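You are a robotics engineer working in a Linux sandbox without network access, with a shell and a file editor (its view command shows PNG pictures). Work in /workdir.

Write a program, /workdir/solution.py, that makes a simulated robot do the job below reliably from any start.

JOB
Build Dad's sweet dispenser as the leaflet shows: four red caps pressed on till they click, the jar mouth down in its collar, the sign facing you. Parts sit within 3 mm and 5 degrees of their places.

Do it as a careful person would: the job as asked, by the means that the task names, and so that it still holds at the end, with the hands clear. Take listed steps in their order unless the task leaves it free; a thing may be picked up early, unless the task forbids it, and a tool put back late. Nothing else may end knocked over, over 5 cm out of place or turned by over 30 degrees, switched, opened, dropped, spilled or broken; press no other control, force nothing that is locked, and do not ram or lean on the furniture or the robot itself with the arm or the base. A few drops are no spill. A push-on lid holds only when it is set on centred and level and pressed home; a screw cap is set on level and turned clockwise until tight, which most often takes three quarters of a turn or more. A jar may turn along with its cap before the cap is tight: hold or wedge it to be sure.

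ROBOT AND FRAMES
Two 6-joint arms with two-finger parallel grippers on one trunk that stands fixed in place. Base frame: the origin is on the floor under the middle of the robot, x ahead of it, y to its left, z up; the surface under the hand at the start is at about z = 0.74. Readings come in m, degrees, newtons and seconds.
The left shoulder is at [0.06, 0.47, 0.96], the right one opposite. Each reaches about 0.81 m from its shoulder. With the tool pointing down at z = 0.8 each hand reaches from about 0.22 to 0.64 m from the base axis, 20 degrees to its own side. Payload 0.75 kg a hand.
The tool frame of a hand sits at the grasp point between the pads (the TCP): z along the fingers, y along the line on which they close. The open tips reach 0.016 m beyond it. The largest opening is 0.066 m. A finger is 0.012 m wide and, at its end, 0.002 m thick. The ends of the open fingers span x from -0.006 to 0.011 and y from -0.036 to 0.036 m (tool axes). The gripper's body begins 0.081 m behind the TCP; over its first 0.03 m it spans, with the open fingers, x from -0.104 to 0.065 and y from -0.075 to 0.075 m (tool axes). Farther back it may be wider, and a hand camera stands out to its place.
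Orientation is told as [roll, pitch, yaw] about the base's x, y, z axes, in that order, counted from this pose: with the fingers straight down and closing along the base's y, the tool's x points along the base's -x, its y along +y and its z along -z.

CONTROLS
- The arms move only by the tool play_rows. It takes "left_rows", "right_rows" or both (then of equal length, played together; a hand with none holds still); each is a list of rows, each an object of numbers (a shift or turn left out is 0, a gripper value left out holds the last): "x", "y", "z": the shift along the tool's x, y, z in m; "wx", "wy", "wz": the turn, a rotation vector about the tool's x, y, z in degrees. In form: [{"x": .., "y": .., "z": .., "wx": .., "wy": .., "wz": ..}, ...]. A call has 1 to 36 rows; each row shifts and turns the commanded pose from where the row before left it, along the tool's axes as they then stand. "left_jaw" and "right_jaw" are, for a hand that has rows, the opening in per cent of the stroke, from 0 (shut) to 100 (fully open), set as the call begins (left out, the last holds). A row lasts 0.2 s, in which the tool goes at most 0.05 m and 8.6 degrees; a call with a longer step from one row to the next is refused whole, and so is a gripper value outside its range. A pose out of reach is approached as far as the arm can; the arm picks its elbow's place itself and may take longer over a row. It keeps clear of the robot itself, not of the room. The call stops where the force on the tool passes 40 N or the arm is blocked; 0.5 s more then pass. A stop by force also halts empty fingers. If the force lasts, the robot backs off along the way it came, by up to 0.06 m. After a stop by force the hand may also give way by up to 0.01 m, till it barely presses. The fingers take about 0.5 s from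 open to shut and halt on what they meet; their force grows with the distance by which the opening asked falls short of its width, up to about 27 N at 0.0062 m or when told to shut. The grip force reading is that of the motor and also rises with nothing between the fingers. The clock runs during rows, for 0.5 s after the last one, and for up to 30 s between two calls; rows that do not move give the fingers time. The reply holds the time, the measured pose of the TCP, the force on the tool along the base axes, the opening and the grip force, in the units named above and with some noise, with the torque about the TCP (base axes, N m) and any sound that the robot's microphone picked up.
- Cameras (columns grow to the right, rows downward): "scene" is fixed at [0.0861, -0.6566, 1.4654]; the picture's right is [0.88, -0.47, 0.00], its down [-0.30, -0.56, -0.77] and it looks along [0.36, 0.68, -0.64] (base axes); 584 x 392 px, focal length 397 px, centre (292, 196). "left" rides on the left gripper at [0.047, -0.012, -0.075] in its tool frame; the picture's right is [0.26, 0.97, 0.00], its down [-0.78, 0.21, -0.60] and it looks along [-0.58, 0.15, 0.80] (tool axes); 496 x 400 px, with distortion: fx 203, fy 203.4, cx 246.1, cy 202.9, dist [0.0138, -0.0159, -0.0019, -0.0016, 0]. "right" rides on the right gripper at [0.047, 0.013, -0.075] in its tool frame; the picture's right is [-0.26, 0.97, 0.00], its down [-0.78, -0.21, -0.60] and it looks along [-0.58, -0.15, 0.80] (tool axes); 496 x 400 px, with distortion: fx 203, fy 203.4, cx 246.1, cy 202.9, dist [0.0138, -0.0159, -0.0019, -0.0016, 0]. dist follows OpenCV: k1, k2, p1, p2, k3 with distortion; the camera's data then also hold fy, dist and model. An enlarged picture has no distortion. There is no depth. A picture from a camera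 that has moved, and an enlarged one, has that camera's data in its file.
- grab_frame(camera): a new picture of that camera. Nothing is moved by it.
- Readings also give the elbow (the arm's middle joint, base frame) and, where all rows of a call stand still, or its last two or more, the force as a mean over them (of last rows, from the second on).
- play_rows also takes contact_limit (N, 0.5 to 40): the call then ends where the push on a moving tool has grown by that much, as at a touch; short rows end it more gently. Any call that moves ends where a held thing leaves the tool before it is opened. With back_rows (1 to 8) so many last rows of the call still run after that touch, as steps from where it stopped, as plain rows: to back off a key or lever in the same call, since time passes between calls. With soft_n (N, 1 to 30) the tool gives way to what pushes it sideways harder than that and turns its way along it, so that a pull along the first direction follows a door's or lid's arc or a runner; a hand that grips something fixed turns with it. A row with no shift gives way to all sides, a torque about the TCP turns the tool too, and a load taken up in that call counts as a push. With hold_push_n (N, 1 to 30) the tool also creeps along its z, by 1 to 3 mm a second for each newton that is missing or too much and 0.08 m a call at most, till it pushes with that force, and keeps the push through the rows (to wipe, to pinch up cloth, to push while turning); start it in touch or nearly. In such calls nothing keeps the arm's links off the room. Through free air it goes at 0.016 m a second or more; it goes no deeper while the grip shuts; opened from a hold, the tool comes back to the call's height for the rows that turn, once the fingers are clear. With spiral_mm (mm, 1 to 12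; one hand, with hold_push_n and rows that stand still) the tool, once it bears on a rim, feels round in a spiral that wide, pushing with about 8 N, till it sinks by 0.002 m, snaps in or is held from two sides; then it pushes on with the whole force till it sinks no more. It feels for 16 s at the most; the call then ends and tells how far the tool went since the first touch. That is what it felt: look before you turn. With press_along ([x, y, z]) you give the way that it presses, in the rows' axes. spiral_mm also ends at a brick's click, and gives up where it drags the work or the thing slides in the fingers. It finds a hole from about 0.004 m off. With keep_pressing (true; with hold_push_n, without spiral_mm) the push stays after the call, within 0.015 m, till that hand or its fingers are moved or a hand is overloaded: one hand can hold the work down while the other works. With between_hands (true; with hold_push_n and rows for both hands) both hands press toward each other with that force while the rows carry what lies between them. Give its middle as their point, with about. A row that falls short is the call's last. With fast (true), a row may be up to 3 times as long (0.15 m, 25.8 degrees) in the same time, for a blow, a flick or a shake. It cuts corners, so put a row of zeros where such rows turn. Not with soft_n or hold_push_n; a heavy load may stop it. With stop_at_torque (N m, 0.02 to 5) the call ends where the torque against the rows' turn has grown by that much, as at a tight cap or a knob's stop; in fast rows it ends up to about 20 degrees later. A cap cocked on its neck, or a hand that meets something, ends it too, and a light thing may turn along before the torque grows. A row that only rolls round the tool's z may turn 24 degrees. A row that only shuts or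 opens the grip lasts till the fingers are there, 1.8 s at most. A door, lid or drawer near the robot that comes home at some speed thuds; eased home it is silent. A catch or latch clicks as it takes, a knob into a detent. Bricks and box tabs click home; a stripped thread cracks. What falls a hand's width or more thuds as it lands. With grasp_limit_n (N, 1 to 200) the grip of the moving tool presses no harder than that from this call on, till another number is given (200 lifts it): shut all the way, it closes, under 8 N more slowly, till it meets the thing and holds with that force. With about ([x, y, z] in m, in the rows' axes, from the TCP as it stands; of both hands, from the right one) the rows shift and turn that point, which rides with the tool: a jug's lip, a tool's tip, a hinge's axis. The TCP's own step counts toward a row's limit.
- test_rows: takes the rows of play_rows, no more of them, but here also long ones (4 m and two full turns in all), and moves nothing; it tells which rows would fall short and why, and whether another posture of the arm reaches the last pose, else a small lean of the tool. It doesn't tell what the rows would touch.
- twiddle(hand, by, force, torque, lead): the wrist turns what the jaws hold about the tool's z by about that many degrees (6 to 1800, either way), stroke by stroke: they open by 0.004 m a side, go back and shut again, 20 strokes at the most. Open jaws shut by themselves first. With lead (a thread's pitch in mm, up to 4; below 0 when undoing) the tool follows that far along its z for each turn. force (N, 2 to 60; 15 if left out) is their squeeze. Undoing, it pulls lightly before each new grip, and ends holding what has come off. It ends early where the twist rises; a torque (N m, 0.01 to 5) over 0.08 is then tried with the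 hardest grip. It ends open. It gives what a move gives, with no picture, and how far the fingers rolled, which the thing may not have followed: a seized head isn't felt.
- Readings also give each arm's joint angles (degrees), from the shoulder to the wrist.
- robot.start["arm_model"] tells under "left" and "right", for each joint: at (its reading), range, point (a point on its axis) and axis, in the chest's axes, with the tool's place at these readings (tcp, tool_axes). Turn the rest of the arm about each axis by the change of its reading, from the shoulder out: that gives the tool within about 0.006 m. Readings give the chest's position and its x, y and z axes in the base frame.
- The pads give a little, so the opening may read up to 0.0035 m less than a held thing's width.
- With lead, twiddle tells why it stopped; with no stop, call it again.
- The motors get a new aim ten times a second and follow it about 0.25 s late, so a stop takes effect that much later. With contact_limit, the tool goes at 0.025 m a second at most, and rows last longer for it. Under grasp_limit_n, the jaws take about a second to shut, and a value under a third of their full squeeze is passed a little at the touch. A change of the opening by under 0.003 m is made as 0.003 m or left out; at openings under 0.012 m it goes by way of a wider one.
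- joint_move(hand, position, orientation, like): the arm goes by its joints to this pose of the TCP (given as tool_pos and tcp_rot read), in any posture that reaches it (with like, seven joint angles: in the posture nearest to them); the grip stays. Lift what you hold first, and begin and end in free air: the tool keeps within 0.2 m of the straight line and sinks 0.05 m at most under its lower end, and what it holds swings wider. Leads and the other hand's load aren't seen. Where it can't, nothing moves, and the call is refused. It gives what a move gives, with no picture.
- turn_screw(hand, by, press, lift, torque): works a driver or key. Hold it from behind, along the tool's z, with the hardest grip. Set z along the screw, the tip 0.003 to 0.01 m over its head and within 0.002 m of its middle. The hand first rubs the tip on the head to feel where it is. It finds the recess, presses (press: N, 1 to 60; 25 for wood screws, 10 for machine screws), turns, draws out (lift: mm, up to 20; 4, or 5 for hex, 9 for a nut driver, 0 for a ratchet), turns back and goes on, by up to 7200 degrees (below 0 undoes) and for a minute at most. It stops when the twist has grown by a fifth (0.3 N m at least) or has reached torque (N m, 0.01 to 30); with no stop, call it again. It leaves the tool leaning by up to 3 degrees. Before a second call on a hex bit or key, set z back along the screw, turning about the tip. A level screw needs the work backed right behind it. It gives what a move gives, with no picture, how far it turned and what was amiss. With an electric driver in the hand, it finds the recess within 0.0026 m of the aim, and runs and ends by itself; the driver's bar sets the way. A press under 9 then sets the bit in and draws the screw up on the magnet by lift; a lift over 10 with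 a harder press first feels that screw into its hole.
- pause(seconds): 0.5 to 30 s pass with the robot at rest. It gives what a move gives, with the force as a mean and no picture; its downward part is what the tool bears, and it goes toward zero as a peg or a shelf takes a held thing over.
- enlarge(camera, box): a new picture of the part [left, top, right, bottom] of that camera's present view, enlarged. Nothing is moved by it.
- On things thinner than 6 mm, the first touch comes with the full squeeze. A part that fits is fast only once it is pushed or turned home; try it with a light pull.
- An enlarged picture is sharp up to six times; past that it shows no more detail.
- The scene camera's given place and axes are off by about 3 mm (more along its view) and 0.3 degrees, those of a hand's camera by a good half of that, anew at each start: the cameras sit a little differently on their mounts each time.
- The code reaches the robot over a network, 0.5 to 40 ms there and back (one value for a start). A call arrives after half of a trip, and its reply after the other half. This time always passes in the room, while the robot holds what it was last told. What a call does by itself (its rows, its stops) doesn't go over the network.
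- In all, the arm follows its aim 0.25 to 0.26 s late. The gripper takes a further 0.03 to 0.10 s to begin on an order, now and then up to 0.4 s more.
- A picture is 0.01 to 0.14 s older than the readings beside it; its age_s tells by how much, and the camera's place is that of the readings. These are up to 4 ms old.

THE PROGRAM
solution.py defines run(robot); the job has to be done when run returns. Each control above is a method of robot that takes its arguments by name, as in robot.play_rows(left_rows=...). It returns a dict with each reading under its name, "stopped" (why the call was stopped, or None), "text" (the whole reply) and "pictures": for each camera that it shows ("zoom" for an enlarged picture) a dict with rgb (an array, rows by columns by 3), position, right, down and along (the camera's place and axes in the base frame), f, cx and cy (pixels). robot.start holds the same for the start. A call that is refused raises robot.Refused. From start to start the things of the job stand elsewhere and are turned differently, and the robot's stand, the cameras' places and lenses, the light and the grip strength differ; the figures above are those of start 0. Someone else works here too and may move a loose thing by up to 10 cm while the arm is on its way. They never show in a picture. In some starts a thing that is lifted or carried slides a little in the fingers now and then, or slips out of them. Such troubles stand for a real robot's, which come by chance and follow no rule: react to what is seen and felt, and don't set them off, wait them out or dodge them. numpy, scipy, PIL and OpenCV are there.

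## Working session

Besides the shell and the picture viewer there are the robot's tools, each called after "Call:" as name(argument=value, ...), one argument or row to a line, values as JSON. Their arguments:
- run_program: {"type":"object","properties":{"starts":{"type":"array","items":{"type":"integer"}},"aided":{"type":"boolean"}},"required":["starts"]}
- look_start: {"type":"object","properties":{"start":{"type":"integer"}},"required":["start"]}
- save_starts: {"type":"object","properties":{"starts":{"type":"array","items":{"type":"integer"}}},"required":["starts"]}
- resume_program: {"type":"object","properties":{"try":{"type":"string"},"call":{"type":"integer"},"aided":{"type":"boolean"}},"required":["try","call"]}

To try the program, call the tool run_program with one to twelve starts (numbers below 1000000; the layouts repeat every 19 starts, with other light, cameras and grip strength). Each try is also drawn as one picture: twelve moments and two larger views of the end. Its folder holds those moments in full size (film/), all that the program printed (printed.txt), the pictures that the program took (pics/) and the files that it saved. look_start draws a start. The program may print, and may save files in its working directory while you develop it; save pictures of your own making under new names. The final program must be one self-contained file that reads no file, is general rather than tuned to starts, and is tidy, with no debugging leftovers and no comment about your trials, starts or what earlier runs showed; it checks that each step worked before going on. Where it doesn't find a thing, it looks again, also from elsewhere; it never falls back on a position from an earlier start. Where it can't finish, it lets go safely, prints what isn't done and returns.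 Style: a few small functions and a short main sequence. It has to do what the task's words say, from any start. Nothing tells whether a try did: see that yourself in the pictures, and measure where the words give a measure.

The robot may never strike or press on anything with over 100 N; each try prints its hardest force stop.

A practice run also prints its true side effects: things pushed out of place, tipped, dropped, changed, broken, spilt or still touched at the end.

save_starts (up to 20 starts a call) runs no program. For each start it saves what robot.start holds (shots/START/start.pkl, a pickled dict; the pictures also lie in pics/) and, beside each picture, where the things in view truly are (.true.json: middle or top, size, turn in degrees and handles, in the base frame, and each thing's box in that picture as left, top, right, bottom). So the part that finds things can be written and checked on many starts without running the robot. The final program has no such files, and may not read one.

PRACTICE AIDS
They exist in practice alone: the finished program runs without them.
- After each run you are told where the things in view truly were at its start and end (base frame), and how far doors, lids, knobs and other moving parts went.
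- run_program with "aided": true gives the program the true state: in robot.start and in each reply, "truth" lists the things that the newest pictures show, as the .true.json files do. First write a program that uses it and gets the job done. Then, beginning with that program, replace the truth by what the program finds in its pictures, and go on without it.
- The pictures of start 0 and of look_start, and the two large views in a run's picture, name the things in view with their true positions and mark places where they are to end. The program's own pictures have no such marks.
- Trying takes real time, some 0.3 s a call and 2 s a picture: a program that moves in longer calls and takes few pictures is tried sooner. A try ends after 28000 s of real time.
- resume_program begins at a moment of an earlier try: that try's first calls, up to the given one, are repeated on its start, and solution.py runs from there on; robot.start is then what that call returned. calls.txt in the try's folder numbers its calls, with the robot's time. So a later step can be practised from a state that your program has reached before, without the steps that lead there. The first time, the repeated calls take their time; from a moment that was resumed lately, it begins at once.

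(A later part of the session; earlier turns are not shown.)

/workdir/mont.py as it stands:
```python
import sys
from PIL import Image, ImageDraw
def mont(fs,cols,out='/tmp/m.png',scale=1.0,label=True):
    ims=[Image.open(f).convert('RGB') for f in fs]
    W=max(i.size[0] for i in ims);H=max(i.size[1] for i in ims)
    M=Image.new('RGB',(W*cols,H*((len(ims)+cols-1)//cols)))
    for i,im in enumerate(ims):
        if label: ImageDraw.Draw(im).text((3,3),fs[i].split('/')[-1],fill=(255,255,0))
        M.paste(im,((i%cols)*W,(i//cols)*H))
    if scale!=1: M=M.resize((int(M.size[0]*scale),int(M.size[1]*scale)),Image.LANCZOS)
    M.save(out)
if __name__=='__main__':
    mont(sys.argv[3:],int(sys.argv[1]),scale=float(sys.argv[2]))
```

Call:
run_program(
  starts=[150,151,152,153,154,155,156,157,158,159,160,161],
)

```text
start 150: the program ran to its end; ended at 1640 s after 900 calls; force stops 0; side effects: none; picture: runs/058_start150/film.png
truly, at the start (base frame, m): oak dispenser base middle [0.557, -0.095, 0.759], turned -92.0 degrees; sweet chute middle [0.545, 0.125, 0.765], turned -90.0 degrees; grooved side board middle [0.545, 0.24, 0.816], turned -90.0 degrees; grooved side board middle [0.545, 0.31, 0.816], turned -90.0 degrees; dosing drum middle [0.399, 0.158, 0.773], turned -90.0 degrees; dispenser panel middle [0.576, -0.37, 0.78], turned -91.0 degrees; acrylic pane middle [0.575, -0.462, 0.78], turned -91.0 degrees; collared top plate middle [0.398, -0.287, 0.759], turned -91.0 degrees; upturned glass jar middle [0.385, -0.442, 0.793], turned -91.0 degrees; sweet dish middle [0.42, 0.29, 0.755], turned 16.0 degrees; chalkboard sign middle [0.578, -0.278, 0.773], turned -91.0 degrees; dowel cap middle [0.508, -0.261, 0.754], turned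 -91.0 degrees; dowel cap middle [0.481, -0.453, 0.754], turned -58.0 degrees; dowel cap middle [0.507, -0.321, 0.754], turned -91.0 degrees; dowel cap middle [0.437, -0.45, 0.754], turned 71.0 degrees; woodwork tray middle [0.475, 0.21, 0.759], turned -90.0 degrees
truly, at the end (base frame, m): oak dispenser base middle [0.363, -0.053, 0.759], turned -90.0 degrees; sweet chute middle [0.388, -0.054, 0.789], turned -90.0 degrees; grooved side board middle [0.388, -0.087, 0.824], turned 89.0 degrees; grooved side board middle [0.388, -0.019, 0.824], turned -91.0 degrees; dosing drum middle [0.387, -0.06, 0.844], turned -91.0 degrees; acrylic pane middle [0.354, -0.053, 0.84], turned 90.0 degrees; collared top plate middle [0.389, -0.053, 0.883], turned 90.0 degrees; upturned glass jar middle [0.39, -0.054, 0.929], turned -92.0 degrees; sweet dish middle [0.312, -0.052, 0.774], turned -49.0 degrees; chalkboard sign middle [0.301, -0.118, 0.783], turned -90.0 degrees; dowel cap middle [0.408, -0.088, 0.89], turned 9.0 degrees; dowel cap middle [0.408, -0.019, 0.89], turned -149.0 degrees; dowel cap middle [0.368, -0.087, 0.89], turned 161.0 degrees; dowel cap middle [0.368, -0.019, 0.89], turned 43.0 degrees; fittings tray middle [0.472, -0.369, 0.751], turned -91.0 degrees
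The dispenser is built.

start 151: the program ran to its end; ended at 1855 s after 993 calls; force stops 0; side effects: none; picture: runs/058_start151/film.png
truly, at the start (base frame, m): oak dispenser base middle [0.544, -0.026, 0.759], turned 77.0 degrees; sweet chute middle [0.545, 0.175, 0.765], turned -90.0 degrees; grooved side board middle [0.545, 0.29, 0.816], turned -90.0 degrees; grooved side board middle [0.545, 0.36, 0.816], turned -90.0 degrees; dosing drum middle [0.399, 0.207, 0.773], turned -90.0 degrees; dispenser panel middle [0.58, -0.32, 0.78], turned -90.0 degrees; acrylic pane middle [0.58, -0.412, 0.78], turned -90.0 degrees; collared top plate middle [0.399, -0.279, 0.759], turned -139.0 degrees; upturned glass jar middle [0.36, -0.39, 0.793], turned 180.0 degrees; sweet dish middle [0.425, 0.329, 0.755], turned -30.0 degrees; chalkboard sign middle [0.58, -0.228, 0.773], turned -90.0 degrees; dowel cap middle [0.51, -0.212, 0.754], turned -90.0 degrees; dowel cap middle [0.51, -0.392, 0.754], turned -90.0 degrees; dowel cap middle [0.51, -0.272, 0.754], turned -90.0 degrees; dowel cap middle [0.494, -0.353, 0.754], turned 149.0 degrees; fittings tray middle [0.475, -0.32, 0.751], turned -90.0 degrees
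truly, at the end (base frame, m): oak dispenser base middle [0.361, -0.003, 0.759], turned -90.0 degrees; sweet chute middle [0.387, -0.004, 0.789], turned -90.0 degrees; grooved side board middle [0.386, -0.037, 0.824], turned 89.0 degrees; grooved side board middle [0.387, 0.031, 0.824], turned -91.0 degrees; dosing drum middle [0.386, -0.01, 0.844], turned -90.0 degrees; acrylic pane middle [0.353, -0.003, 0.84], turned 89.0 degrees; collared top plate middle [0.387, -0.003, 0.883], turned 89.0 degrees; upturned glass jar middle [0.387, -0.003, 0.929], turned -4.0 degrees; sweet dish middle [0.311, -0.003, 0.774], turned -91.0 degrees; chalkboard sign middle [0.299, -0.069, 0.783], turned -90.0 degrees; dowel cap middle [0.366, -0.037, 0.89], turned -60.0 degrees; dowel cap middle [0.367, 0.031, 0.89], turned 135.0 degrees; dowel cap middle [0.406, -0.037, 0.89], turned 14.0 degrees; dowel cap middle [0.407, 0.031, 0.89], turned 43.0 degrees
The dispenser is built.

start 152: the program ran to its end; ended at 1865 s after 960 calls; force stops 0; side effects: none; picture: runs/058_start152/film.png
truly, at the start (base frame, m): oak dispenser base middle [0.556, 0.034, 0.759], turned -95.0 degrees; sweet chute middle [0.545, 0.225, 0.765], turned -90.0 degrees; grooved side board middle [0.545, 0.34, 0.816], turned -90.0 degrees; grooved side board middle [0.545, 0.41, 0.816], turned -90.0 degrees; dosing drum middle [0.399, 0.257, 0.773], turned -90.0 degrees; dispenser panel middle [0.57, -0.27, 0.78], turned -91.0 degrees; acrylic pane middle [0.567, -0.362, 0.78], turned -91.0 degrees; collared top plate middle [0.385, -0.237, 0.759], turned -4.0 degrees; upturned glass jar middle [0.375, -0.371, 0.793], turned 89.0 degrees; sweet dish middle [0.382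, 0.488, 0.749], turned -94.0 degrees; chalkboard sign middle [0.572, -0.178, 0.773], turned -91.0 degrees; dowel cap middle [0.502, -0.16, 0.754], turned -91.0 degrees; dowel cap middle [0.457, -0.304, 0.754], turned 67.0 degrees; dowel cap middle [0.501, -0.22, 0.754], turned -91.0 degrees; dowel cap middle [0.476, -0.352, 0.754], turned 119.0 degrees; woodwork tray middle [0.475, 0.31, 0.759], turned -90.0 degrees
truly, at the end (base frame, m): oak dispenser base middle [0.374, 0.009, 0.759], turned -91.0 degrees; sweet chute middle [0.399, 0.008, 0.789], turned -91.0 degrees; grooved side board middle [0.399, 0.042, 0.824], turned -91.0 degrees; grooved side board middle [0.398, -0.026, 0.824], turned 89.0 degrees; dosing drum middle [0.399, 0.0, 0.844], turned -91.0 degrees; acrylic pane middle [0.365, 0.009, 0.84], turned -91.0 degrees; collared top plate middle [0.4, 0.009, 0.883], turned -91.0 degrees; upturned glass jar middle [0.401, 0.009, 0.929], turned 88.0 degrees; sweet dish middle [0.323, 0.009, 0.774], turned 11.0 degrees; chalkboard sign middle [0.311, -0.057, 0.783], turned -91.0 degrees; dowel cap middle [0.418, -0.026, 0.89], turned 14.0 degrees; dowel cap middle [0.419, 0.042, 0.89], turned -142.0 degrees; dowel cap middle [0.378, -0.025, 0.89], turned -48.0 degrees; dowel cap middle [0.379, 0.043, 0.89], turned -16.0 degrees; woodwork tray middle [0.473, 0.31, 0.759], turned -90.0 degrees
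Mishap: no clear way for the right arm
The dispenser is built.

start 153: the program ran to its end; ended at 1668 s after 869 calls; force stops 0; side effects: none; picture: runs/058_start153/film.png
truly, at the start (base frame, m): oak dispenser base middle [0.553, 0.0, 0.759], turned -90.0 degrees; sweet chute middle [0.545, 0.225, 0.765], turned -90.0 degrees; grooved side board middle [0.545, 0.34, 0.816], turned -90.0 degrees; grooved side board middle [0.545, 0.41, 0.816], turned -90.0 degrees; dosing drum middle [0.399, 0.257, 0.773], turned -90.0 degrees; dispenser panel middle [0.58, -0.27, 0.78], turned -90.0 degrees; acrylic pane middle [0.58, -0.362, 0.78], turned -90.0 degrees; collared top plate middle [0.402, -0.218, 0.759], turned 30.0 degrees; upturned glass jar middle [0.419, -0.362, 0.793], turned -16.0 degrees; sweet dish middle [0.383, 0.409, 0.755], turned -122.0 degrees; chalkboard sign middle [0.58, -0.178, 0.773], turned -90.0 degrees; dowel cap middle [0.51, -0.162, 0.754], turned -90.0 degrees; dowel cap middle [0.483, -0.322, 0.754], turned -179.0 degrees; dowel cap middle [0.51, -0.222, 0.754], turned -90.0 degrees; dowel cap middle [0.51, -0.282, 0.754], turned -90.0 degrees; fittings tray middle [0.475, -0.27, 0.751], turned -90.0 degrees
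truly, at the end (base frame, m): oak dispenser base middle [0.36, 0.017, 0.759], turned -88.0 degrees; sweet chute middle [0.385, 0.017, 0.789], turned -89.0 degrees; grooved side board middle [0.386, -0.017, 0.824], turned 92.0 degrees; grooved side board middle [0.384, 0.051, 0.824], turned -88.0 degrees; dosing drum middle [0.386, 0.011, 0.844], turned -88.0 degrees; acrylic pane middle [0.352, 0.017, 0.84], turned -88.0 degrees; collared top plate middle [0.386, 0.017, 0.883], turned -88.0 degrees; upturned glass jar middle [0.387, 0.017, 0.929], turned -89.0 degrees; sweet dish middle [0.31, 0.016, 0.774], turned -166.0 degrees; chalkboard sign middle [0.3, -0.052, 0.783], turned -89.0 degrees; dowel cap middle [0.366, -0.017, 0.89], turned -54.0 degrees; dowel cap middle [0.364, 0.051, 0.89], turned 47.0 degrees; dowel cap middle [0.406, -0.016, 0.89], turned 33.0 degrees; dowel cap middle [0.404, 0.052, 0.89], turned 78.0 degrees; woodwork tray middle [0.476, 0.311, 0.759], turned -90.0 degrees
The dispenser is built.

start 154: the program ran to its end; ended at 1956 s after 1019 calls; force stops 0; side effects: none; picture: runs/058_start154/film.png
truly, at the start (base frame, m): oak dispenser base middle [0.479, -0.019, 0.759], turned -100.0 degrees; sweet chute middle [0.497, 0.184, 0.765], turned -90.0 degrees; grooved side board middle [0.496, 0.299, 0.816], turned -90.0 degrees; grooved side board middle [0.496, 0.369, 0.816], turned -90.0 degrees; dosing drum middle [0.351, 0.216, 0.773], turned -90.0 degrees; dispenser panel middle [0.527, -0.329, 0.78], turned -93.0 degrees; acrylic pane middle [0.523, -0.421, 0.78], turned -93.0 degrees; collared top plate middle [0.365, -0.25, 0.759], turned -73.0 degrees; upturned glass jar middle [0.323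, -0.439, 0.793], turned 107.0 degrees; sweet dish middle [0.332, 0.445, 0.749], turned -95.0 degrees; chalkboard sign middle [0.532, -0.237, 0.773], turned -93.0 degrees; dowel cap middle [0.463, -0.218, 0.754], turned -93.0 degrees; dowel cap middle [0.431, -0.351, 0.754], turned -120.0 degrees; dowel cap middle [0.46, -0.278, 0.754], turned -93.0 degrees; dowel cap middle [0.391, -0.384, 0.754], turned 55.0 degrees; fittings tray middle [0.423, -0.324, 0.751], turned -93.0 degrees
truly, at the end (base frame, m): oak dispenser base middle [0.371, 0.004, 0.759], turned -92.0 degrees; sweet chute middle [0.396, 0.003, 0.789], turned -92.0 degrees; grooved side board middle [0.397, 0.037, 0.824], turned -92.0 degrees; grooved side board middle [0.395, -0.031, 0.824], turned 88.0 degrees; dosing drum middle [0.395, -0.004, 0.844], turned -91.0 degrees; acrylic pane middle [0.362, 0.004, 0.84], turned 88.0 degrees; collared top plate middle [0.396, 0.004, 0.883], turned 88.0 degrees; upturned glass jar middle [0.397, 0.004, 0.929], turned 88.0 degrees; sweet dish middle [0.319, 0.005, 0.774], turned -5.0 degrees; chalkboard sign middle [0.307, -0.06, 0.783], turned -92.0 degrees; dowel cap middle [0.375, -0.031, 0.89], turned 159.0 degrees; dowel cap middle [0.377, 0.038, 0.89], turned -166.0 degrees; dowel cap middle [0.415, -0.032, 0.89], turned -142.0 degrees; dowel cap middle [0.417, 0.037, 0.89], turned -54.0 degrees; fittings tray middle [0.422, -0.324, 0.751], turned -93.0 degrees; woodwork tray middle [0.425, 0.268, 0.759], turned -90.0 degrees
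Mishap: the cap 1 is not where it was
Mishap: something is in the way of the right hand
Mishap: the cap 2 does not get to its place
Mishap: the sign does not sit right
The dispenser is built.

start 155: the program ran to its end; ended at 1567 s after 858 calls; force stops 0; side effects: none; picture: runs/058_start155/film.png
truly, at the start (base frame, m): oak dispenser base middle [0.537, -0.095, 0.759], turned -92.0 degrees; sweet chute middle [0.545, 0.125, 0.765], turned -90.0 degrees; grooved side board middle [0.545, 0.24, 0.816], turned -90.0 degrees; grooved side board middle [0.545, 0.31, 0.816], turned -90.0 degrees; dosing drum middle [0.399, 0.157, 0.773], turned -90.0 degrees; dispenser panel middle [0.58, -0.37, 0.78], turned -90.0 degrees; acrylic pane middle [0.58, -0.462, 0.78], turned -90.0 degrees; collared top plate middle [0.422, -0.326, 0.759], turned -56.0 degrees; upturned glass jar middle [0.396, -0.43, 0.793], turned -84.0 degrees; sweet dish middle [0.446, 0.327, 0.755], turned 37.0 degrees; chalkboard sign middle [0.58, -0.278, 0.773], turned -90.0 degrees; dowel cap middle [0.51, -0.262, 0.754], turned -90.0 degrees; dowel cap middle [0.453, -0.419, 0.754], turned 13.0 degrees; dowel cap middle [0.51, -0.322, 0.754], turned -90.0 degrees; dowel cap middle [0.51, -0.382, 0.754], turned -90.0 degrees; fittings tray middle [0.475, -0.37, 0.751], turned -90.0 degrees
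truly, at the end (base frame, m): oak dispenser base middle [0.363, -0.053, 0.759], turned -89.0 degrees; sweet chute middle [0.389, -0.053, 0.789], turned -89.0 degrees; grooved side board middle [0.387, -0.019, 0.824], turned -89.0 degrees; grooved side board middle [0.388, -0.087, 0.824], turned 90.0 degrees; dosing drum middle [0.388, -0.06, 0.844], turned -89.0 degrees; acrylic pane middle [0.354, -0.053, 0.84], turned -89.0 degrees; collared top plate middle [0.388, -0.053, 0.883], turned 90.0 degrees; upturned glass jar middle [0.388, -0.053, 0.929], turned 90.0 degrees; sweet dish middle [0.312, -0.054, 0.774], turned -112.0 degrees; chalkboard sign middle [0.302, -0.119, 0.783], turned -90.0 degrees; dowel cap middle [0.407, -0.019, 0.89], turned 179.0 degrees; dowel cap middle [0.367, -0.019, 0.89], turned -17.0 degrees; dowel cap middle [0.368, -0.087, 0.89], turned 166.0 degrees; dowel cap middle [0.408, -0.087, 0.89], turned -136.0 degrees; fittings tray middle [0.475, -0.37, 0.751], turned -90.0 degrees
Mishap: something is in the way of the right hand
The dispenser is built.

start 156: the program ran to its end; ended at 1566 s after 789 calls; force stops 0; side effects: none; picture: runs/058_start156/film.png
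truly, at the start (base frame, m): oak dispenser base middle [0.437, -0.026, 0.759], turned -87.0 degrees; sweet chute middle [0.445, 0.175, 0.765], turned -90.0 degrees; grooved side board middle [0.445, 0.29, 0.816], turned -90.0 degrees; grooved side board middle [0.445, 0.36, 0.816], turned -90.0 degrees; dosing drum middle [0.299, 0.208, 0.773], turned -90.0 degrees; dispenser panel middle [0.481, -0.32, 0.78], turned -91.0 degrees; acrylic pane middle [0.479, -0.412, 0.78], turned -91.0 degrees; collared top plate middle [0.334, -0.226, 0.759], turned 161.0 degrees; upturned glass jar middle [0.293, -0.33, 0.793], turned 111.0 degrees; sweet dish middle [0.3, 0.355, 0.755], turned -90.0 degrees; chalkboard sign middle [0.483, -0.228, 0.773], turned -91.0 degrees; dowel cap middle [0.414, -0.21, 0.754], turned -91.0 degrees; dowel cap middle [0.383, -0.38, 0.754], turned 8.0 degrees; dowel cap middle [0.412, -0.27, 0.754], turned -91.0 degrees; dowel cap middle [0.393, -0.325, 0.754], turned -37.0 degrees; woodwork tray middle [0.375, 0.26, 0.759], turned -90.0 degrees
truly, at the end (base frame, m): oak dispenser base middle [0.367, -0.003, 0.759], turned -90.0 degrees; sweet chute middle [0.392, -0.003, 0.789], turned -90.0 degrees; grooved side board middle [0.391, -0.037, 0.824], turned 90.0 degrees; grooved side board middle [0.391, 0.031, 0.824], turned -90.0 degrees; dosing drum middle [0.391, -0.01, 0.844], turned -90.0 degrees; acrylic pane middle [0.358, -0.003, 0.84], turned 90.0 degrees; collared top plate middle [0.392, -0.002, 0.883], turned -90.0 degrees; upturned glass jar middle [0.392, -0.002, 0.929], turned 92.0 degrees; sweet dish middle [0.316, -0.003, 0.774], turned -1.0 degrees; chalkboard sign middle [0.305, -0.068, 0.783], turned -90.0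 degrees; dowel cap middle [0.371, -0.037, 0.89], turned 147.0 degrees; dowel cap middle [0.411, 0.031, 0.89], turned -87.0 degrees; dowel cap middle [0.411, -0.037, 0.89], turned -166.0 degrees; dowel cap middle [0.371, 0.032, 0.89], turned 174.0 degrees; fittings tray middle [0.375, -0.318, 0.751], turned -91.0 degrees; woodwork tray middle [0.373, 0.26, 0.759], turned -90.0 degrees
The dispenser is built.

start 157: the program ran to its end; ended at 1635 s after 875 calls; force stops 0; side effects: none; picture: runs/058_start157/film.png
truly, at the start (base frame, m): oak dispenser base middle [0.511, -0.135, 0.759], turned -77.0 degrees; sweet chute middle [0.545, 0.075, 0.765], turned -90.0 degrees; grooved side board middle [0.545, 0.19, 0.816], turned -90.0 degrees; grooved side board middle [0.545, 0.26, 0.816], turned -90.0 degrees; dosing drum middle [0.399, 0.107, 0.773], turned -90.0 degrees; dispenser panel middle [0.58, -0.42, 0.78], turned -90.0 degrees; acrylic pane middle [0.58, -0.512, 0.78], turned -90.0 degrees; collared top plate middle [0.4, -0.34, 0.759], turned -90.0 degrees; upturned glass jar middle [0.389, -0.537, 0.793], turned 179.0 degrees; sweet dish middle [0.44, 0.276, 0.755], turned -158.0 degrees; chalkboard sign middle [0.58, -0.328, 0.773], turned -90.0 degrees; dowel cap middle [0.51, -0.312, 0.754], turned -90.0 degrees; dowel cap middle [0.51, -0.492, 0.754], turned -90.0 degrees; dowel cap middle [0.51, -0.372, 0.754], turned -90.0 degrees; dowel cap middle [0.505, -0.453, 0.754], turned -23.0 degrees; woodwork tray middle [0.475, 0.16, 0.759], turned -90.0 degrees
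truly, at the end (base frame, m): oak dispenser base middle [0.369, -0.104, 0.759], turned -89.0 degrees; sweet chute middle [0.394, -0.103, 0.789], turned -89.0 degrees; grooved side board middle [0.394, -0.069, 0.824], turned -89.0 degrees; grooved side board middle [0.395, -0.137, 0.824], turned 91.0 degrees; dosing drum middle [0.395, -0.111, 0.844], turned -89.0 degrees; acrylic pane middle [0.361, -0.103, 0.84], turned -89.0 degrees; collared top plate middle [0.395, -0.102, 0.883], turned -89.0 degrees; upturned glass jar middle [0.396, -0.101, 0.929], turned 0.0 degrees; sweet dish middle [0.317, -0.105, 0.774], turned -83.0 degrees; chalkboard sign middle [0.308, -0.171, 0.783], turned -89.0 degrees; dowel cap middle [0.375, -0.137, 0.89], turned 16.0 degrees; dowel cap middle [0.414, -0.069, 0.89], turned 3.0 degrees; dowel cap middle [0.415, -0.137, 0.89], turned -105.0 degrees; dowel cap middle [0.374, -0.069, 0.89], turned 143.0 degrees; fittings tray middle [0.476, -0.42, 0.751], turned -90.0 degrees
The dispenser is built.

start 158: the program ran to its end; ended at 1683 s after 892 calls; force stops 0; side effects: none; picture: runs/058_start158/film.png
truly, at the start (base frame, m): oak dispenser base middle [0.484, 0.076, 0.759], turned -87.0 degrees; sweet chute middle [0.495, 0.275, 0.765], turned -90.0 degrees; grooved side board middle [0.495, 0.39, 0.816], turned -90.0 degrees; grooved side board middle [0.495, 0.46, 0.816], turned -90.0 degrees; dosing drum middle [0.349, 0.308, 0.773], turned -90.0 degrees; dispenser panel middle [0.53, -0.22, 0.78], turned -90.0 degrees; acrylic pane middle [0.53, -0.312, 0.78], turned -90.0 degrees; collared top plate middle [0.35, -0.14, 0.759], turned -90.0 degrees; upturned glass jar middle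 [0.308, -0.236, 0.793], turned 68.0 degrees; sweet dish middle [0.35, 0.455, 0.755], turned -90.0 degrees; chalkboard sign middle [0.53, -0.128, 0.773], turned -90.0 degrees; dowel cap middle [0.46, -0.112, 0.754], turned -90.0 degrees; dowel cap middle [0.403, -0.216, 0.754], turned -48.0 degrees; dowel cap middle [0.46, -0.172, 0.754], turned -90.0 degrees; dowel cap middle [0.406, -0.292, 0.754], turned -173.0 degrees; fittings tray middle [0.425, -0.22, 0.751], turned -90.0 degrees
truly, at the end (base frame, m): oak dispenser base middle [0.372, 0.042, 0.759], turned -88.0 degrees; sweet chute middle [0.397, 0.042, 0.789], turned -88.0 degrees; grooved side board middle [0.396, 0.076, 0.824], turned -88.0 degrees; grooved side board middle [0.398, 0.008, 0.824], turned 92.0 degrees; dosing drum middle [0.398, 0.035, 0.844], turned -88.0 degrees; dispenser panel middle [0.431, 0.044, 0.84], turned -88.0 degrees; acrylic pane middle [0.363, 0.041, 0.84], turned -88.0 degrees; collared top plate middle [0.398, 0.042, 0.883], turned -88.0 degrees; upturned glass jar middle [0.399, 0.042, 0.929], turned 4.0 degrees; sweet dish middle [0.32, 0.039, 0.774], turned -29.0 degrees; chalkboard sign middle [0.312, -0.026, 0.783], turned -88.0 degrees; dowel cap middle [0.378, 0.008, 0.89], turned -59.0 degrees; dowel cap middle [0.376, 0.076, 0.89], turned 150.0 degrees; dowel cap middle [0.418, 0.009, 0.89], turned -55.0 degrees; dowel cap middle [0.416, 0.077, 0.89], turned 23.0 degrees; woodwork tray middle [0.425, 0.36, 0.759], turned -90.0 degrees
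Mishap: the cap 2 does not go in
The dispenser is built.

start 159: the program ran to its end; ended at 1855 s after 913 calls; force stops 0; side effects: none; picture: runs/058_start159/film.png
truly, at the start (base frame, m): oak dispenser base middle [0.426, -0.079, 0.759], turned -95.0 degrees; sweet chute middle [0.452, 0.13, 0.765], turned -89.0 degrees; grooved side board middle [0.45, 0.245, 0.816], turned -89.0 degrees; grooved side board middle [0.448, 0.315, 0.816], turned -89.0 degrees; dosing drum middle [0.306, 0.16, 0.773], turned -89.0 degrees; dispenser panel middle [0.48, -0.37, 0.78], turned -90.0 degrees; acrylic pane middle [0.48, -0.462, 0.78], turned -90.0 degrees; collared top plate middle [0.3, -0.29, 0.759], turned -90.0 degrees; upturned glass jar middle [0.286, -0.485, 0.793], turned 28.0 degrees; sweet dish middle [0.327, 0.321, 0.755], turned -107.0 degrees; chalkboard sign middle [0.48, -0.278, 0.773], turned -90.0 degrees; dowel cap middle [0.41, -0.262, 0.754], turned -90.0 degrees; dowel cap middle [0.336, -0.367, 0.754], turned 124.0 degrees; dowel cap middle [0.41, -0.322, 0.754], turned -90.0 degrees; dowel cap middle [0.337, -0.427, 0.754], turned -82.0 degrees; woodwork tray middle [0.38, 0.214, 0.759], turned -89.0 degrees
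truly, at the end (base frame, m): oak dispenser base middle [0.362, -0.049, 0.759], turned -89.0 degrees; sweet chute middle [0.388, -0.049, 0.789], turned -89.0 degrees; grooved side board middle [0.387, -0.015, 0.824], turned -89.0 degrees; grooved side board middle [0.388, -0.083, 0.824], turned 91.0 degrees; dosing drum middle [0.387, -0.057, 0.844], turned -89.0 degrees; dispenser panel middle [0.421, -0.049, 0.84], turned 91.0 degrees; acrylic pane middle [0.353, -0.049, 0.84], turned 91.0 degrees; collared top plate middle [0.388, -0.049, 0.883], turned 91.0 degrees; upturned glass jar middle [0.39, -0.049, 0.929], turned 0.0 degrees; sweet dish middle [0.312, -0.051, 0.774], turned -17.0 degrees; chalkboard sign middle [0.3, -0.116, 0.783], turned -89.0 degrees; dowel cap middle [0.408, -0.083, 0.89], turned -153.0 degrees; dowel cap middle [0.407, -0.015, 0.89], turned 36.0 degrees; dowel cap middle [0.368, -0.083, 0.89], turned 161.0 degrees; dowel cap middle [0.367, -0.015, 0.89], turned 159.0 degrees; fittings tray middle [0.374, -0.37, 0.751], turned -90.0 degrees
The dispenser is built.

start 160: the program ran to its end; ended at 1609 s after 866 calls; force stops 0; side effects: none; picture: runs/058_start160/film.png
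truly, at the start (base frame, m): oak dispenser base middle [0.47, 0.083, 0.759], turned -90.0 degrees; sweet chute middle [0.495, 0.275, 0.765], turned -90.0 degrees; grooved side board middle [0.495, 0.39, 0.816], turned -90.0 degrees; grooved side board middle [0.495, 0.46, 0.816], turned -90.0 degrees; dosing drum middle [0.349, 0.307, 0.773], turned -90.0 degrees; dispenser panel middle [0.53, -0.22, 0.78], turned -90.0 degrees; acrylic pane middle [0.53, -0.312, 0.78], turned -90.0 degrees; collared top plate middle [0.35, -0.14, 0.759], turned -90.0 degrees; upturned glass jar middle [0.346, -0.312, 0.793], turned 76.0 degrees; sweet dish middle [0.383, 0.466, 0.755], turned -174.0 degrees; chalkboard sign middle [0.53, -0.128, 0.773], turned -90.0 degrees; dowel cap middle [0.46, -0.112, 0.754], turned -90.0 degrees; dowel cap middle [0.418, -0.199, 0.754], turned -15.0 degrees; dowel cap middle [0.46, -0.172, 0.754], turned -90.0 degrees; dowel cap middle [0.455, -0.261, 0.754], turned 7.0 degrees; fittings tray middle [0.425, -0.22, 0.751], turned -90.0 degrees
truly, at the end (base frame, m): oak dispenser base middle [0.357, 0.041, 0.759], turned -90.0 degrees; sweet chute middle [0.383, 0.041, 0.789], turned -89.0 degrees; grooved side board middle [0.382, 0.007, 0.824], turned 90.0 degrees; grooved side board middle [0.382, 0.075, 0.824], turned -90.0 degrees; dosing drum middle [0.382, 0.033, 0.844], turned -90.0 degrees; dispenser panel middle [0.416, 0.041, 0.84], turned -90.0 degrees; acrylic pane middle [0.348, 0.041, 0.84], turned -90.0 degrees; collared top plate middle [0.383, 0.04, 0.883], turned -90.0 degrees; upturned glass jar middle [0.384, 0.04, 0.929], turned -1.0 degrees; sweet dish middle [0.306, 0.041, 0.774], turned -54.0 degrees; chalkboard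 sign middle [0.295, -0.025, 0.783], turned -90.0 degrees; dowel cap middle [0.362, 0.007, 0.89], turned -31.0 degrees; dowel cap middle [0.362, 0.075, 0.89], turned -149.0 degrees; dowel cap middle [0.402, 0.075, 0.89], turned 63.0 degrees; dowel cap middle [0.402, 0.007, 0.89], turned -38.0 degrees; woodwork tray middle [0.425, 0.36, 0.759], turned -90.0 degrees
Mishap: the base is not where it was
The dispenser is built.

start 161: the program ran to its end; ended at 1626 s after 866 calls; force stops 0; side effects: none; picture: runs/058_start161/film.png
truly, at the start (base frame, m): oak dispenser base middle [0.462, -0.076, 0.759], turned 156.0 degrees; sweet chute middle [0.495, 0.125, 0.765], turned -90.0 degrees; grooved side board middle [0.495, 0.24, 0.816], turned -90.0 degrees; grooved side board middle [0.495, 0.31, 0.816], turned -90.0 degrees; dosing drum middle [0.349, 0.158, 0.773], turned -90.0 degrees; dispenser panel middle [0.53, -0.37, 0.78], turned -90.0 degrees; acrylic pane middle [0.53, -0.462, 0.78], turned -90.0 degrees; collared top plate middle [0.353, -0.302, 0.759], turned 81.0 degrees; upturned glass jar middle [0.322, -0.462, 0.793], turned -161.0 degrees; sweet dish middle [0.376, 0.33, 0.755], turned -33.0 degrees; chalkboard sign middle [0.53, -0.278, 0.773], turned -90.0 degrees; dowel cap middle [0.46, -0.262, 0.754], turned -90.0 degrees; dowel cap middle [0.405, -0.422, 0.754], turned -123.0 degrees; dowel cap middle [0.46, -0.322, 0.754], turned -90.0 degrees; dowel cap middle [0.43, -0.381, 0.754], turned -69.0 degrees; woodwork tray middle [0.425, 0.21, 0.759], turned -90.0 degrees
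truly, at the end (base frame, m): oak dispenser base middle [0.359, -0.053, 0.759], turned -90.0 degrees; sweet chute middle [0.385, -0.053, 0.789], turned -90.0 degrees; grooved side board middle [0.384, -0.018, 0.824], turned -90.0 degrees; grooved side board middle [0.384, -0.086, 0.824], turned 90.0 degrees; dosing drum middle [0.384, -0.061, 0.844], turned -90.0 degrees; acrylic pane middle [0.35, -0.053, 0.84], turned 90.0 degrees; collared top plate middle [0.385, -0.053, 0.883], turned -90.0 degrees; upturned glass jar middle [0.386, -0.053, 0.929], turned -1.0 degrees; sweet dish middle [0.309, -0.053, 0.774], turned -137.0 degrees; chalkboard sign middle [0.297, -0.119, 0.783], turned -90.0 degrees; dowel cap middle [0.364, -0.087, 0.89], turned 76.0 degrees; dowel cap middle [0.364, -0.019, 0.89], turned 102.0 degrees; dowel cap middle [0.404, -0.086, 0.89], turned 118.0 degrees; dowel cap middle [0.404, -0.018, 0.89], turned 91.0 degrees; fittings tray middle [0.425, -0.37, 0.751], turned -90.0 degrees
The dispenser is built.
```

```bash
cd /workdir; cat > /tmp/m58.py <<'EOF'
import numpy as np
# b = (left board, right board)
D={
150:dict(base=(363,-53,759,-90),chute=(388,-54,789,-90),b=[(388,-19,824,-91),(388,-87,824,89)],drum=(387,-60,844,-91),pane=(354,-53,840,90),plate=(389,-53,883,90),jar=(390,-54,929,-92),dish=(312,-52,774),sign=(301,-118,783,-90),caps=[(408,-88),(408,-19),(368,-87),(368,-19)]),
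151:dict(base=(361,-3,759,-90),chute=(387,-4,789,-90),b=[(387,31,824,-91),(386,-37,824,89)],drum=(386,-10,844,-90),pane=(353,-3,840,89),plate=(387,-3,883,89),jar=(387,-3,929,-4),dish=(311,-3,774),sign=(299,-69,783,-90),caps=[(366,-37),(367,31),(406,-37),(407,31)]),
152:dict(base=(374,9,759,-91),chute=(399,8,789,-91),b=[(399,42,824,-91),(398,-26,824,89)],drum=(399,0,844,-91),pane=(365,9,840,-91),plate=(400,9,883,-91),jar=(401,9,929,88),dish=(323,9,774),sign=(311,-57,783,-91),caps=[(418,-26),(419,42),(378,-25),(379,43)]),
153:dict(base=(360,17,759,-88),chute=(385,17,789,-89),b=[(384,51,824,-88),(386,-17,824,92)],drum=(386,11,844,-88),pane=(352,17,840,-88),plate=(386,17,883,-88),jar=(387,17,929,-89),dish=(310,16,774),sign=(300,-52,783,-89),caps=[(366,-17),(364,51),(406,-16),(404,52)]),
154:dict(base=(371,4,759,-92),chute=(396,3,789,-92),b=[(397,37,824,-92),(395,-31,824,88)],drum=(395,-4,844,-91),pane=(362,4,840,88),plate=(396,4,883,88),jar=(397,4,929,88),dish=(319,5,774),sign=(307,-60,783,-92),caps=[(375,-31),(377,38),(415,-32),(417,37)]),
155:dict(base=(363,-53,759,-89),chute=(389,-53,789,-89),b=[(387,-19,824,-89),(388,-87,824,90)],drum=(388,-60,844,-89),pane=(354,-53,840,-89),plate=(388,-53,883,90),jar=(388,-53,929,90),dish=(312,-54,774),sign=(302,-119,783,-90),caps=[(407,-19),(367,-19),(368,-87),(408,-87)]),
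156:dict(base=(367,-3,759,-90),chute=(392,-3,789,-90),b=[(391,31,824,-90),(391,-37,824,90)],drum=(391,-10,844,-90),pane=(358,-3,840,90),plate=(392,-2,883,-90),jar=(392,-2,929,92),dish=(316,-3,774),sign=(305,-68,783,-90),caps=[(371,-37),(411,31),(411,-37),(371,32)]),
157:dict(base=(369,-104,759,-89),chute=(394,-103,789,-89),b=[(394,-69,824,-89),(395,-137,824,91)],drum=(395,-111,844,-89),pane=(361,-103,840,-89),plate=(395,-102,883,-89),jar=(396,-101,929,0),dish=(317,-105,774),sign=(308,-171,783,-89),caps=[(375,-137),(414,-69),(415,-137),(374,-69)]),
158:dict(base=(372,42,759,-88),chute=(397,42,789,-88),b=[(396,76,824,-88),(398,8,824,92)],drum=(398,35,844,-88),panel=(431,44,840,-88),pane=(363,41,840,-88),plate=(398,42,883,-88),jar=(399,42,929,4),dish=(320,39,774),sign=(312,-26,783,-88),caps=[(378,8),(376,76),(418,9),(416,77)]),
159:dict(base=(362,-49,759,-89),chute=(388,-49,789,-89),b=[(387,-15,824,-89),(388,-83,824,91)],drum=(387,-57,844,-89),panel=(421,-49,840,91),pane=(353,-49,840,91),plate=(388,-49,883,91),jar=(390,-49,929,0),dish=(312,-51,774),sign=(300,-116,783,-89),caps=[(408,-83),(407,-15),(368,-83),(367,-15)]),
160:dict(base=(357,41,759,-90),chute=(383,41,789,-89),b=[(382,75,824,-90),(382,7,824,90)],drum=(382,33,844,-90),panel=(416,41,840,-90),pane=(348,41,840,-90),plate=(383,40,883,-90),jar=(384,40,929,-1),dish=(306,41,774),sign=(295,-25,783,-90),caps=[(362,7),(362,75),(402,75),(402,7)]),
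161:dict(base=(359,-53,759,-90),chute=(385,-53,789,-90),b=[(384,-18,824,-90),(384,-86,824,90)],drum=(384,-61,844,-90),pane=(350,-53,840,90),plate=(385,-53,883,-90),jar=(386,-53,929,-1),dish=(309,-53,774),sign=(297,-119,783,-90),caps=[(364,-87),(364,-19),(404,-86),(404,-18)])}
S=dict(chute=(0,25,360),drum=(7.5,25,360),panel=(0,59.2,180),pane=(0,-9.2,180),plate=(0,25,180),jar=(0,25,90),dish=(0,-51,0),sign=(66,-62,360))
for s,d in D.items():
    bx,by,_,a=d['base']; c,n=np.cos(np.radians(a)),np.sin(np.radians(a)); L=lambda p:np.array([c*(p[0]-bx)+n*(p[1]-by),-n*(p[0]-bx)+c*(p[1]-by)])
    o={k:L(d[k])-S[k][:2] for k in S if k in d}; t=[abs((d[k][3]-a+S[k][2]/2)%S[k][2]-S[k][2]/2) for k in S if k in d and S[k][2]]
    t+=[abs((d['b'][0][3]-a+180)%360-180),abs((d['b'][1][3]-a)%360-180)]
    ob=max(np.hypot(*(L(p)-q)) for p,q in zip(d['b'],((-34,25),(34,25)))); oc=max(min(np.hypot(*(L(p)-q)) for p in d['caps']) for q in((-34,5),(-34,45),(34,5),(34,45)))
    print(s,' '.join('%s %.1f'%(k,np.hypot(*v)) for k,v in o.items()),'boards %.1f caps %.1f turn %d'%(ob,oc,max(t)),'| jar-plate',(L(d['jar'])-L(d['plate'])).round(1))
EOF
python3 /tmp/m58.py; cmp solution.py solution_057.py && echo same; python3 mont.py 4 0.8 $(for s in 150 151 152 153 154 155 156 157 158 159 160 161; do n=$(ls runs/058_start$s/pics | grep zoom.png | sed 's/_.*//' | sort -n | tail -3 | head -1); echo runs/058_start$s/pics/${n}_zoom.png; done)
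```

```text
150 chute 1.0 drum 1.1 pane 0.2 plate 1.0 jar 2.2 dish 1.0 sign 1.0 boards 0.0 caps 1.0 turn 2 | jar-plate [1. 1.]
151 chute 1.4 drum 0.5 pane 1.2 plate 1.0 jar 1.0 dish 1.0 sign 0.0 boards 1.0 caps 1.0 turn 4 | jar-plate [0. 0.]
152 chute 0.6 drum 1.1 pane 0.3 plate 1.1 jar 2.1 dish 0.9 sign 1.1 boards 0.8 caps 0.6 turn 1 | jar-plate [-0.  1.]
153 chute 0.9 drum 1.0 pane 1.2 plate 1.3 jar 2.2 dish 1.2 sign 0.9 boards 0.9 caps 0.6 turn 1 | jar-plate [0. 1.]
154 chute 0.1 drum 0.8 pane 0.4 plate 0.9 jar 1.3 dish 1.3 sign 0.3 boards 0.3 caps 0.9 turn 1 | jar-plate [-0.  1.]
155 chute 1.1 drum 0.1 pane 0.3 plate 0.4 jar 0.4 dish 0.1 sign 1.1 boards 0.7 caps 1.0 turn 1 | jar-plate [0. 0.]
156 chute 0.0 drum 1.1 pane 0.2 plate 1.0 jar 1.0 dish 0.0 sign 1.0 boards 1.0 caps 1.4 turn 2 | jar-plate [0. 0.]
157 chute 0.6 drum 0.9 pane 1.7 plate 1.9 jar 3.3 dish 1.0 sign 0.2 boards 0.8 caps 1.1 turn 1 | jar-plate [-1.  1.]
158 chute 0.9 drum 0.8 panel 0.2 pane 0.7 plate 1.3 jar 2.2 dish 1.6 sign 0.4 boards 0.9 caps 0.6 turn 2 | jar-plate [0. 1.]
159 chute 1.1 drum 0.9 panel 1.1 pane 0.3 plate 1.1 jar 3.0 dish 1.5 sign 1.2 boards 0.7 caps 1.0 turn 1 | jar-plate [0. 2.]
160 chute 1.0 drum 0.5 panel 0.2 pane 0.2 plate 1.4 jar 2.2 dish 0.0 sign 0.0 boards 0.0 caps 0.0 turn 1 | jar-plate [0. 1.]
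161 chute 1.0 drum 0.5 pane 0.2 plate 1.0 jar 2.0 dish 1.0 sign 0.0 boards 1.0 caps 1.0 turn 1 | jar-plate [0. 1.]
same
```

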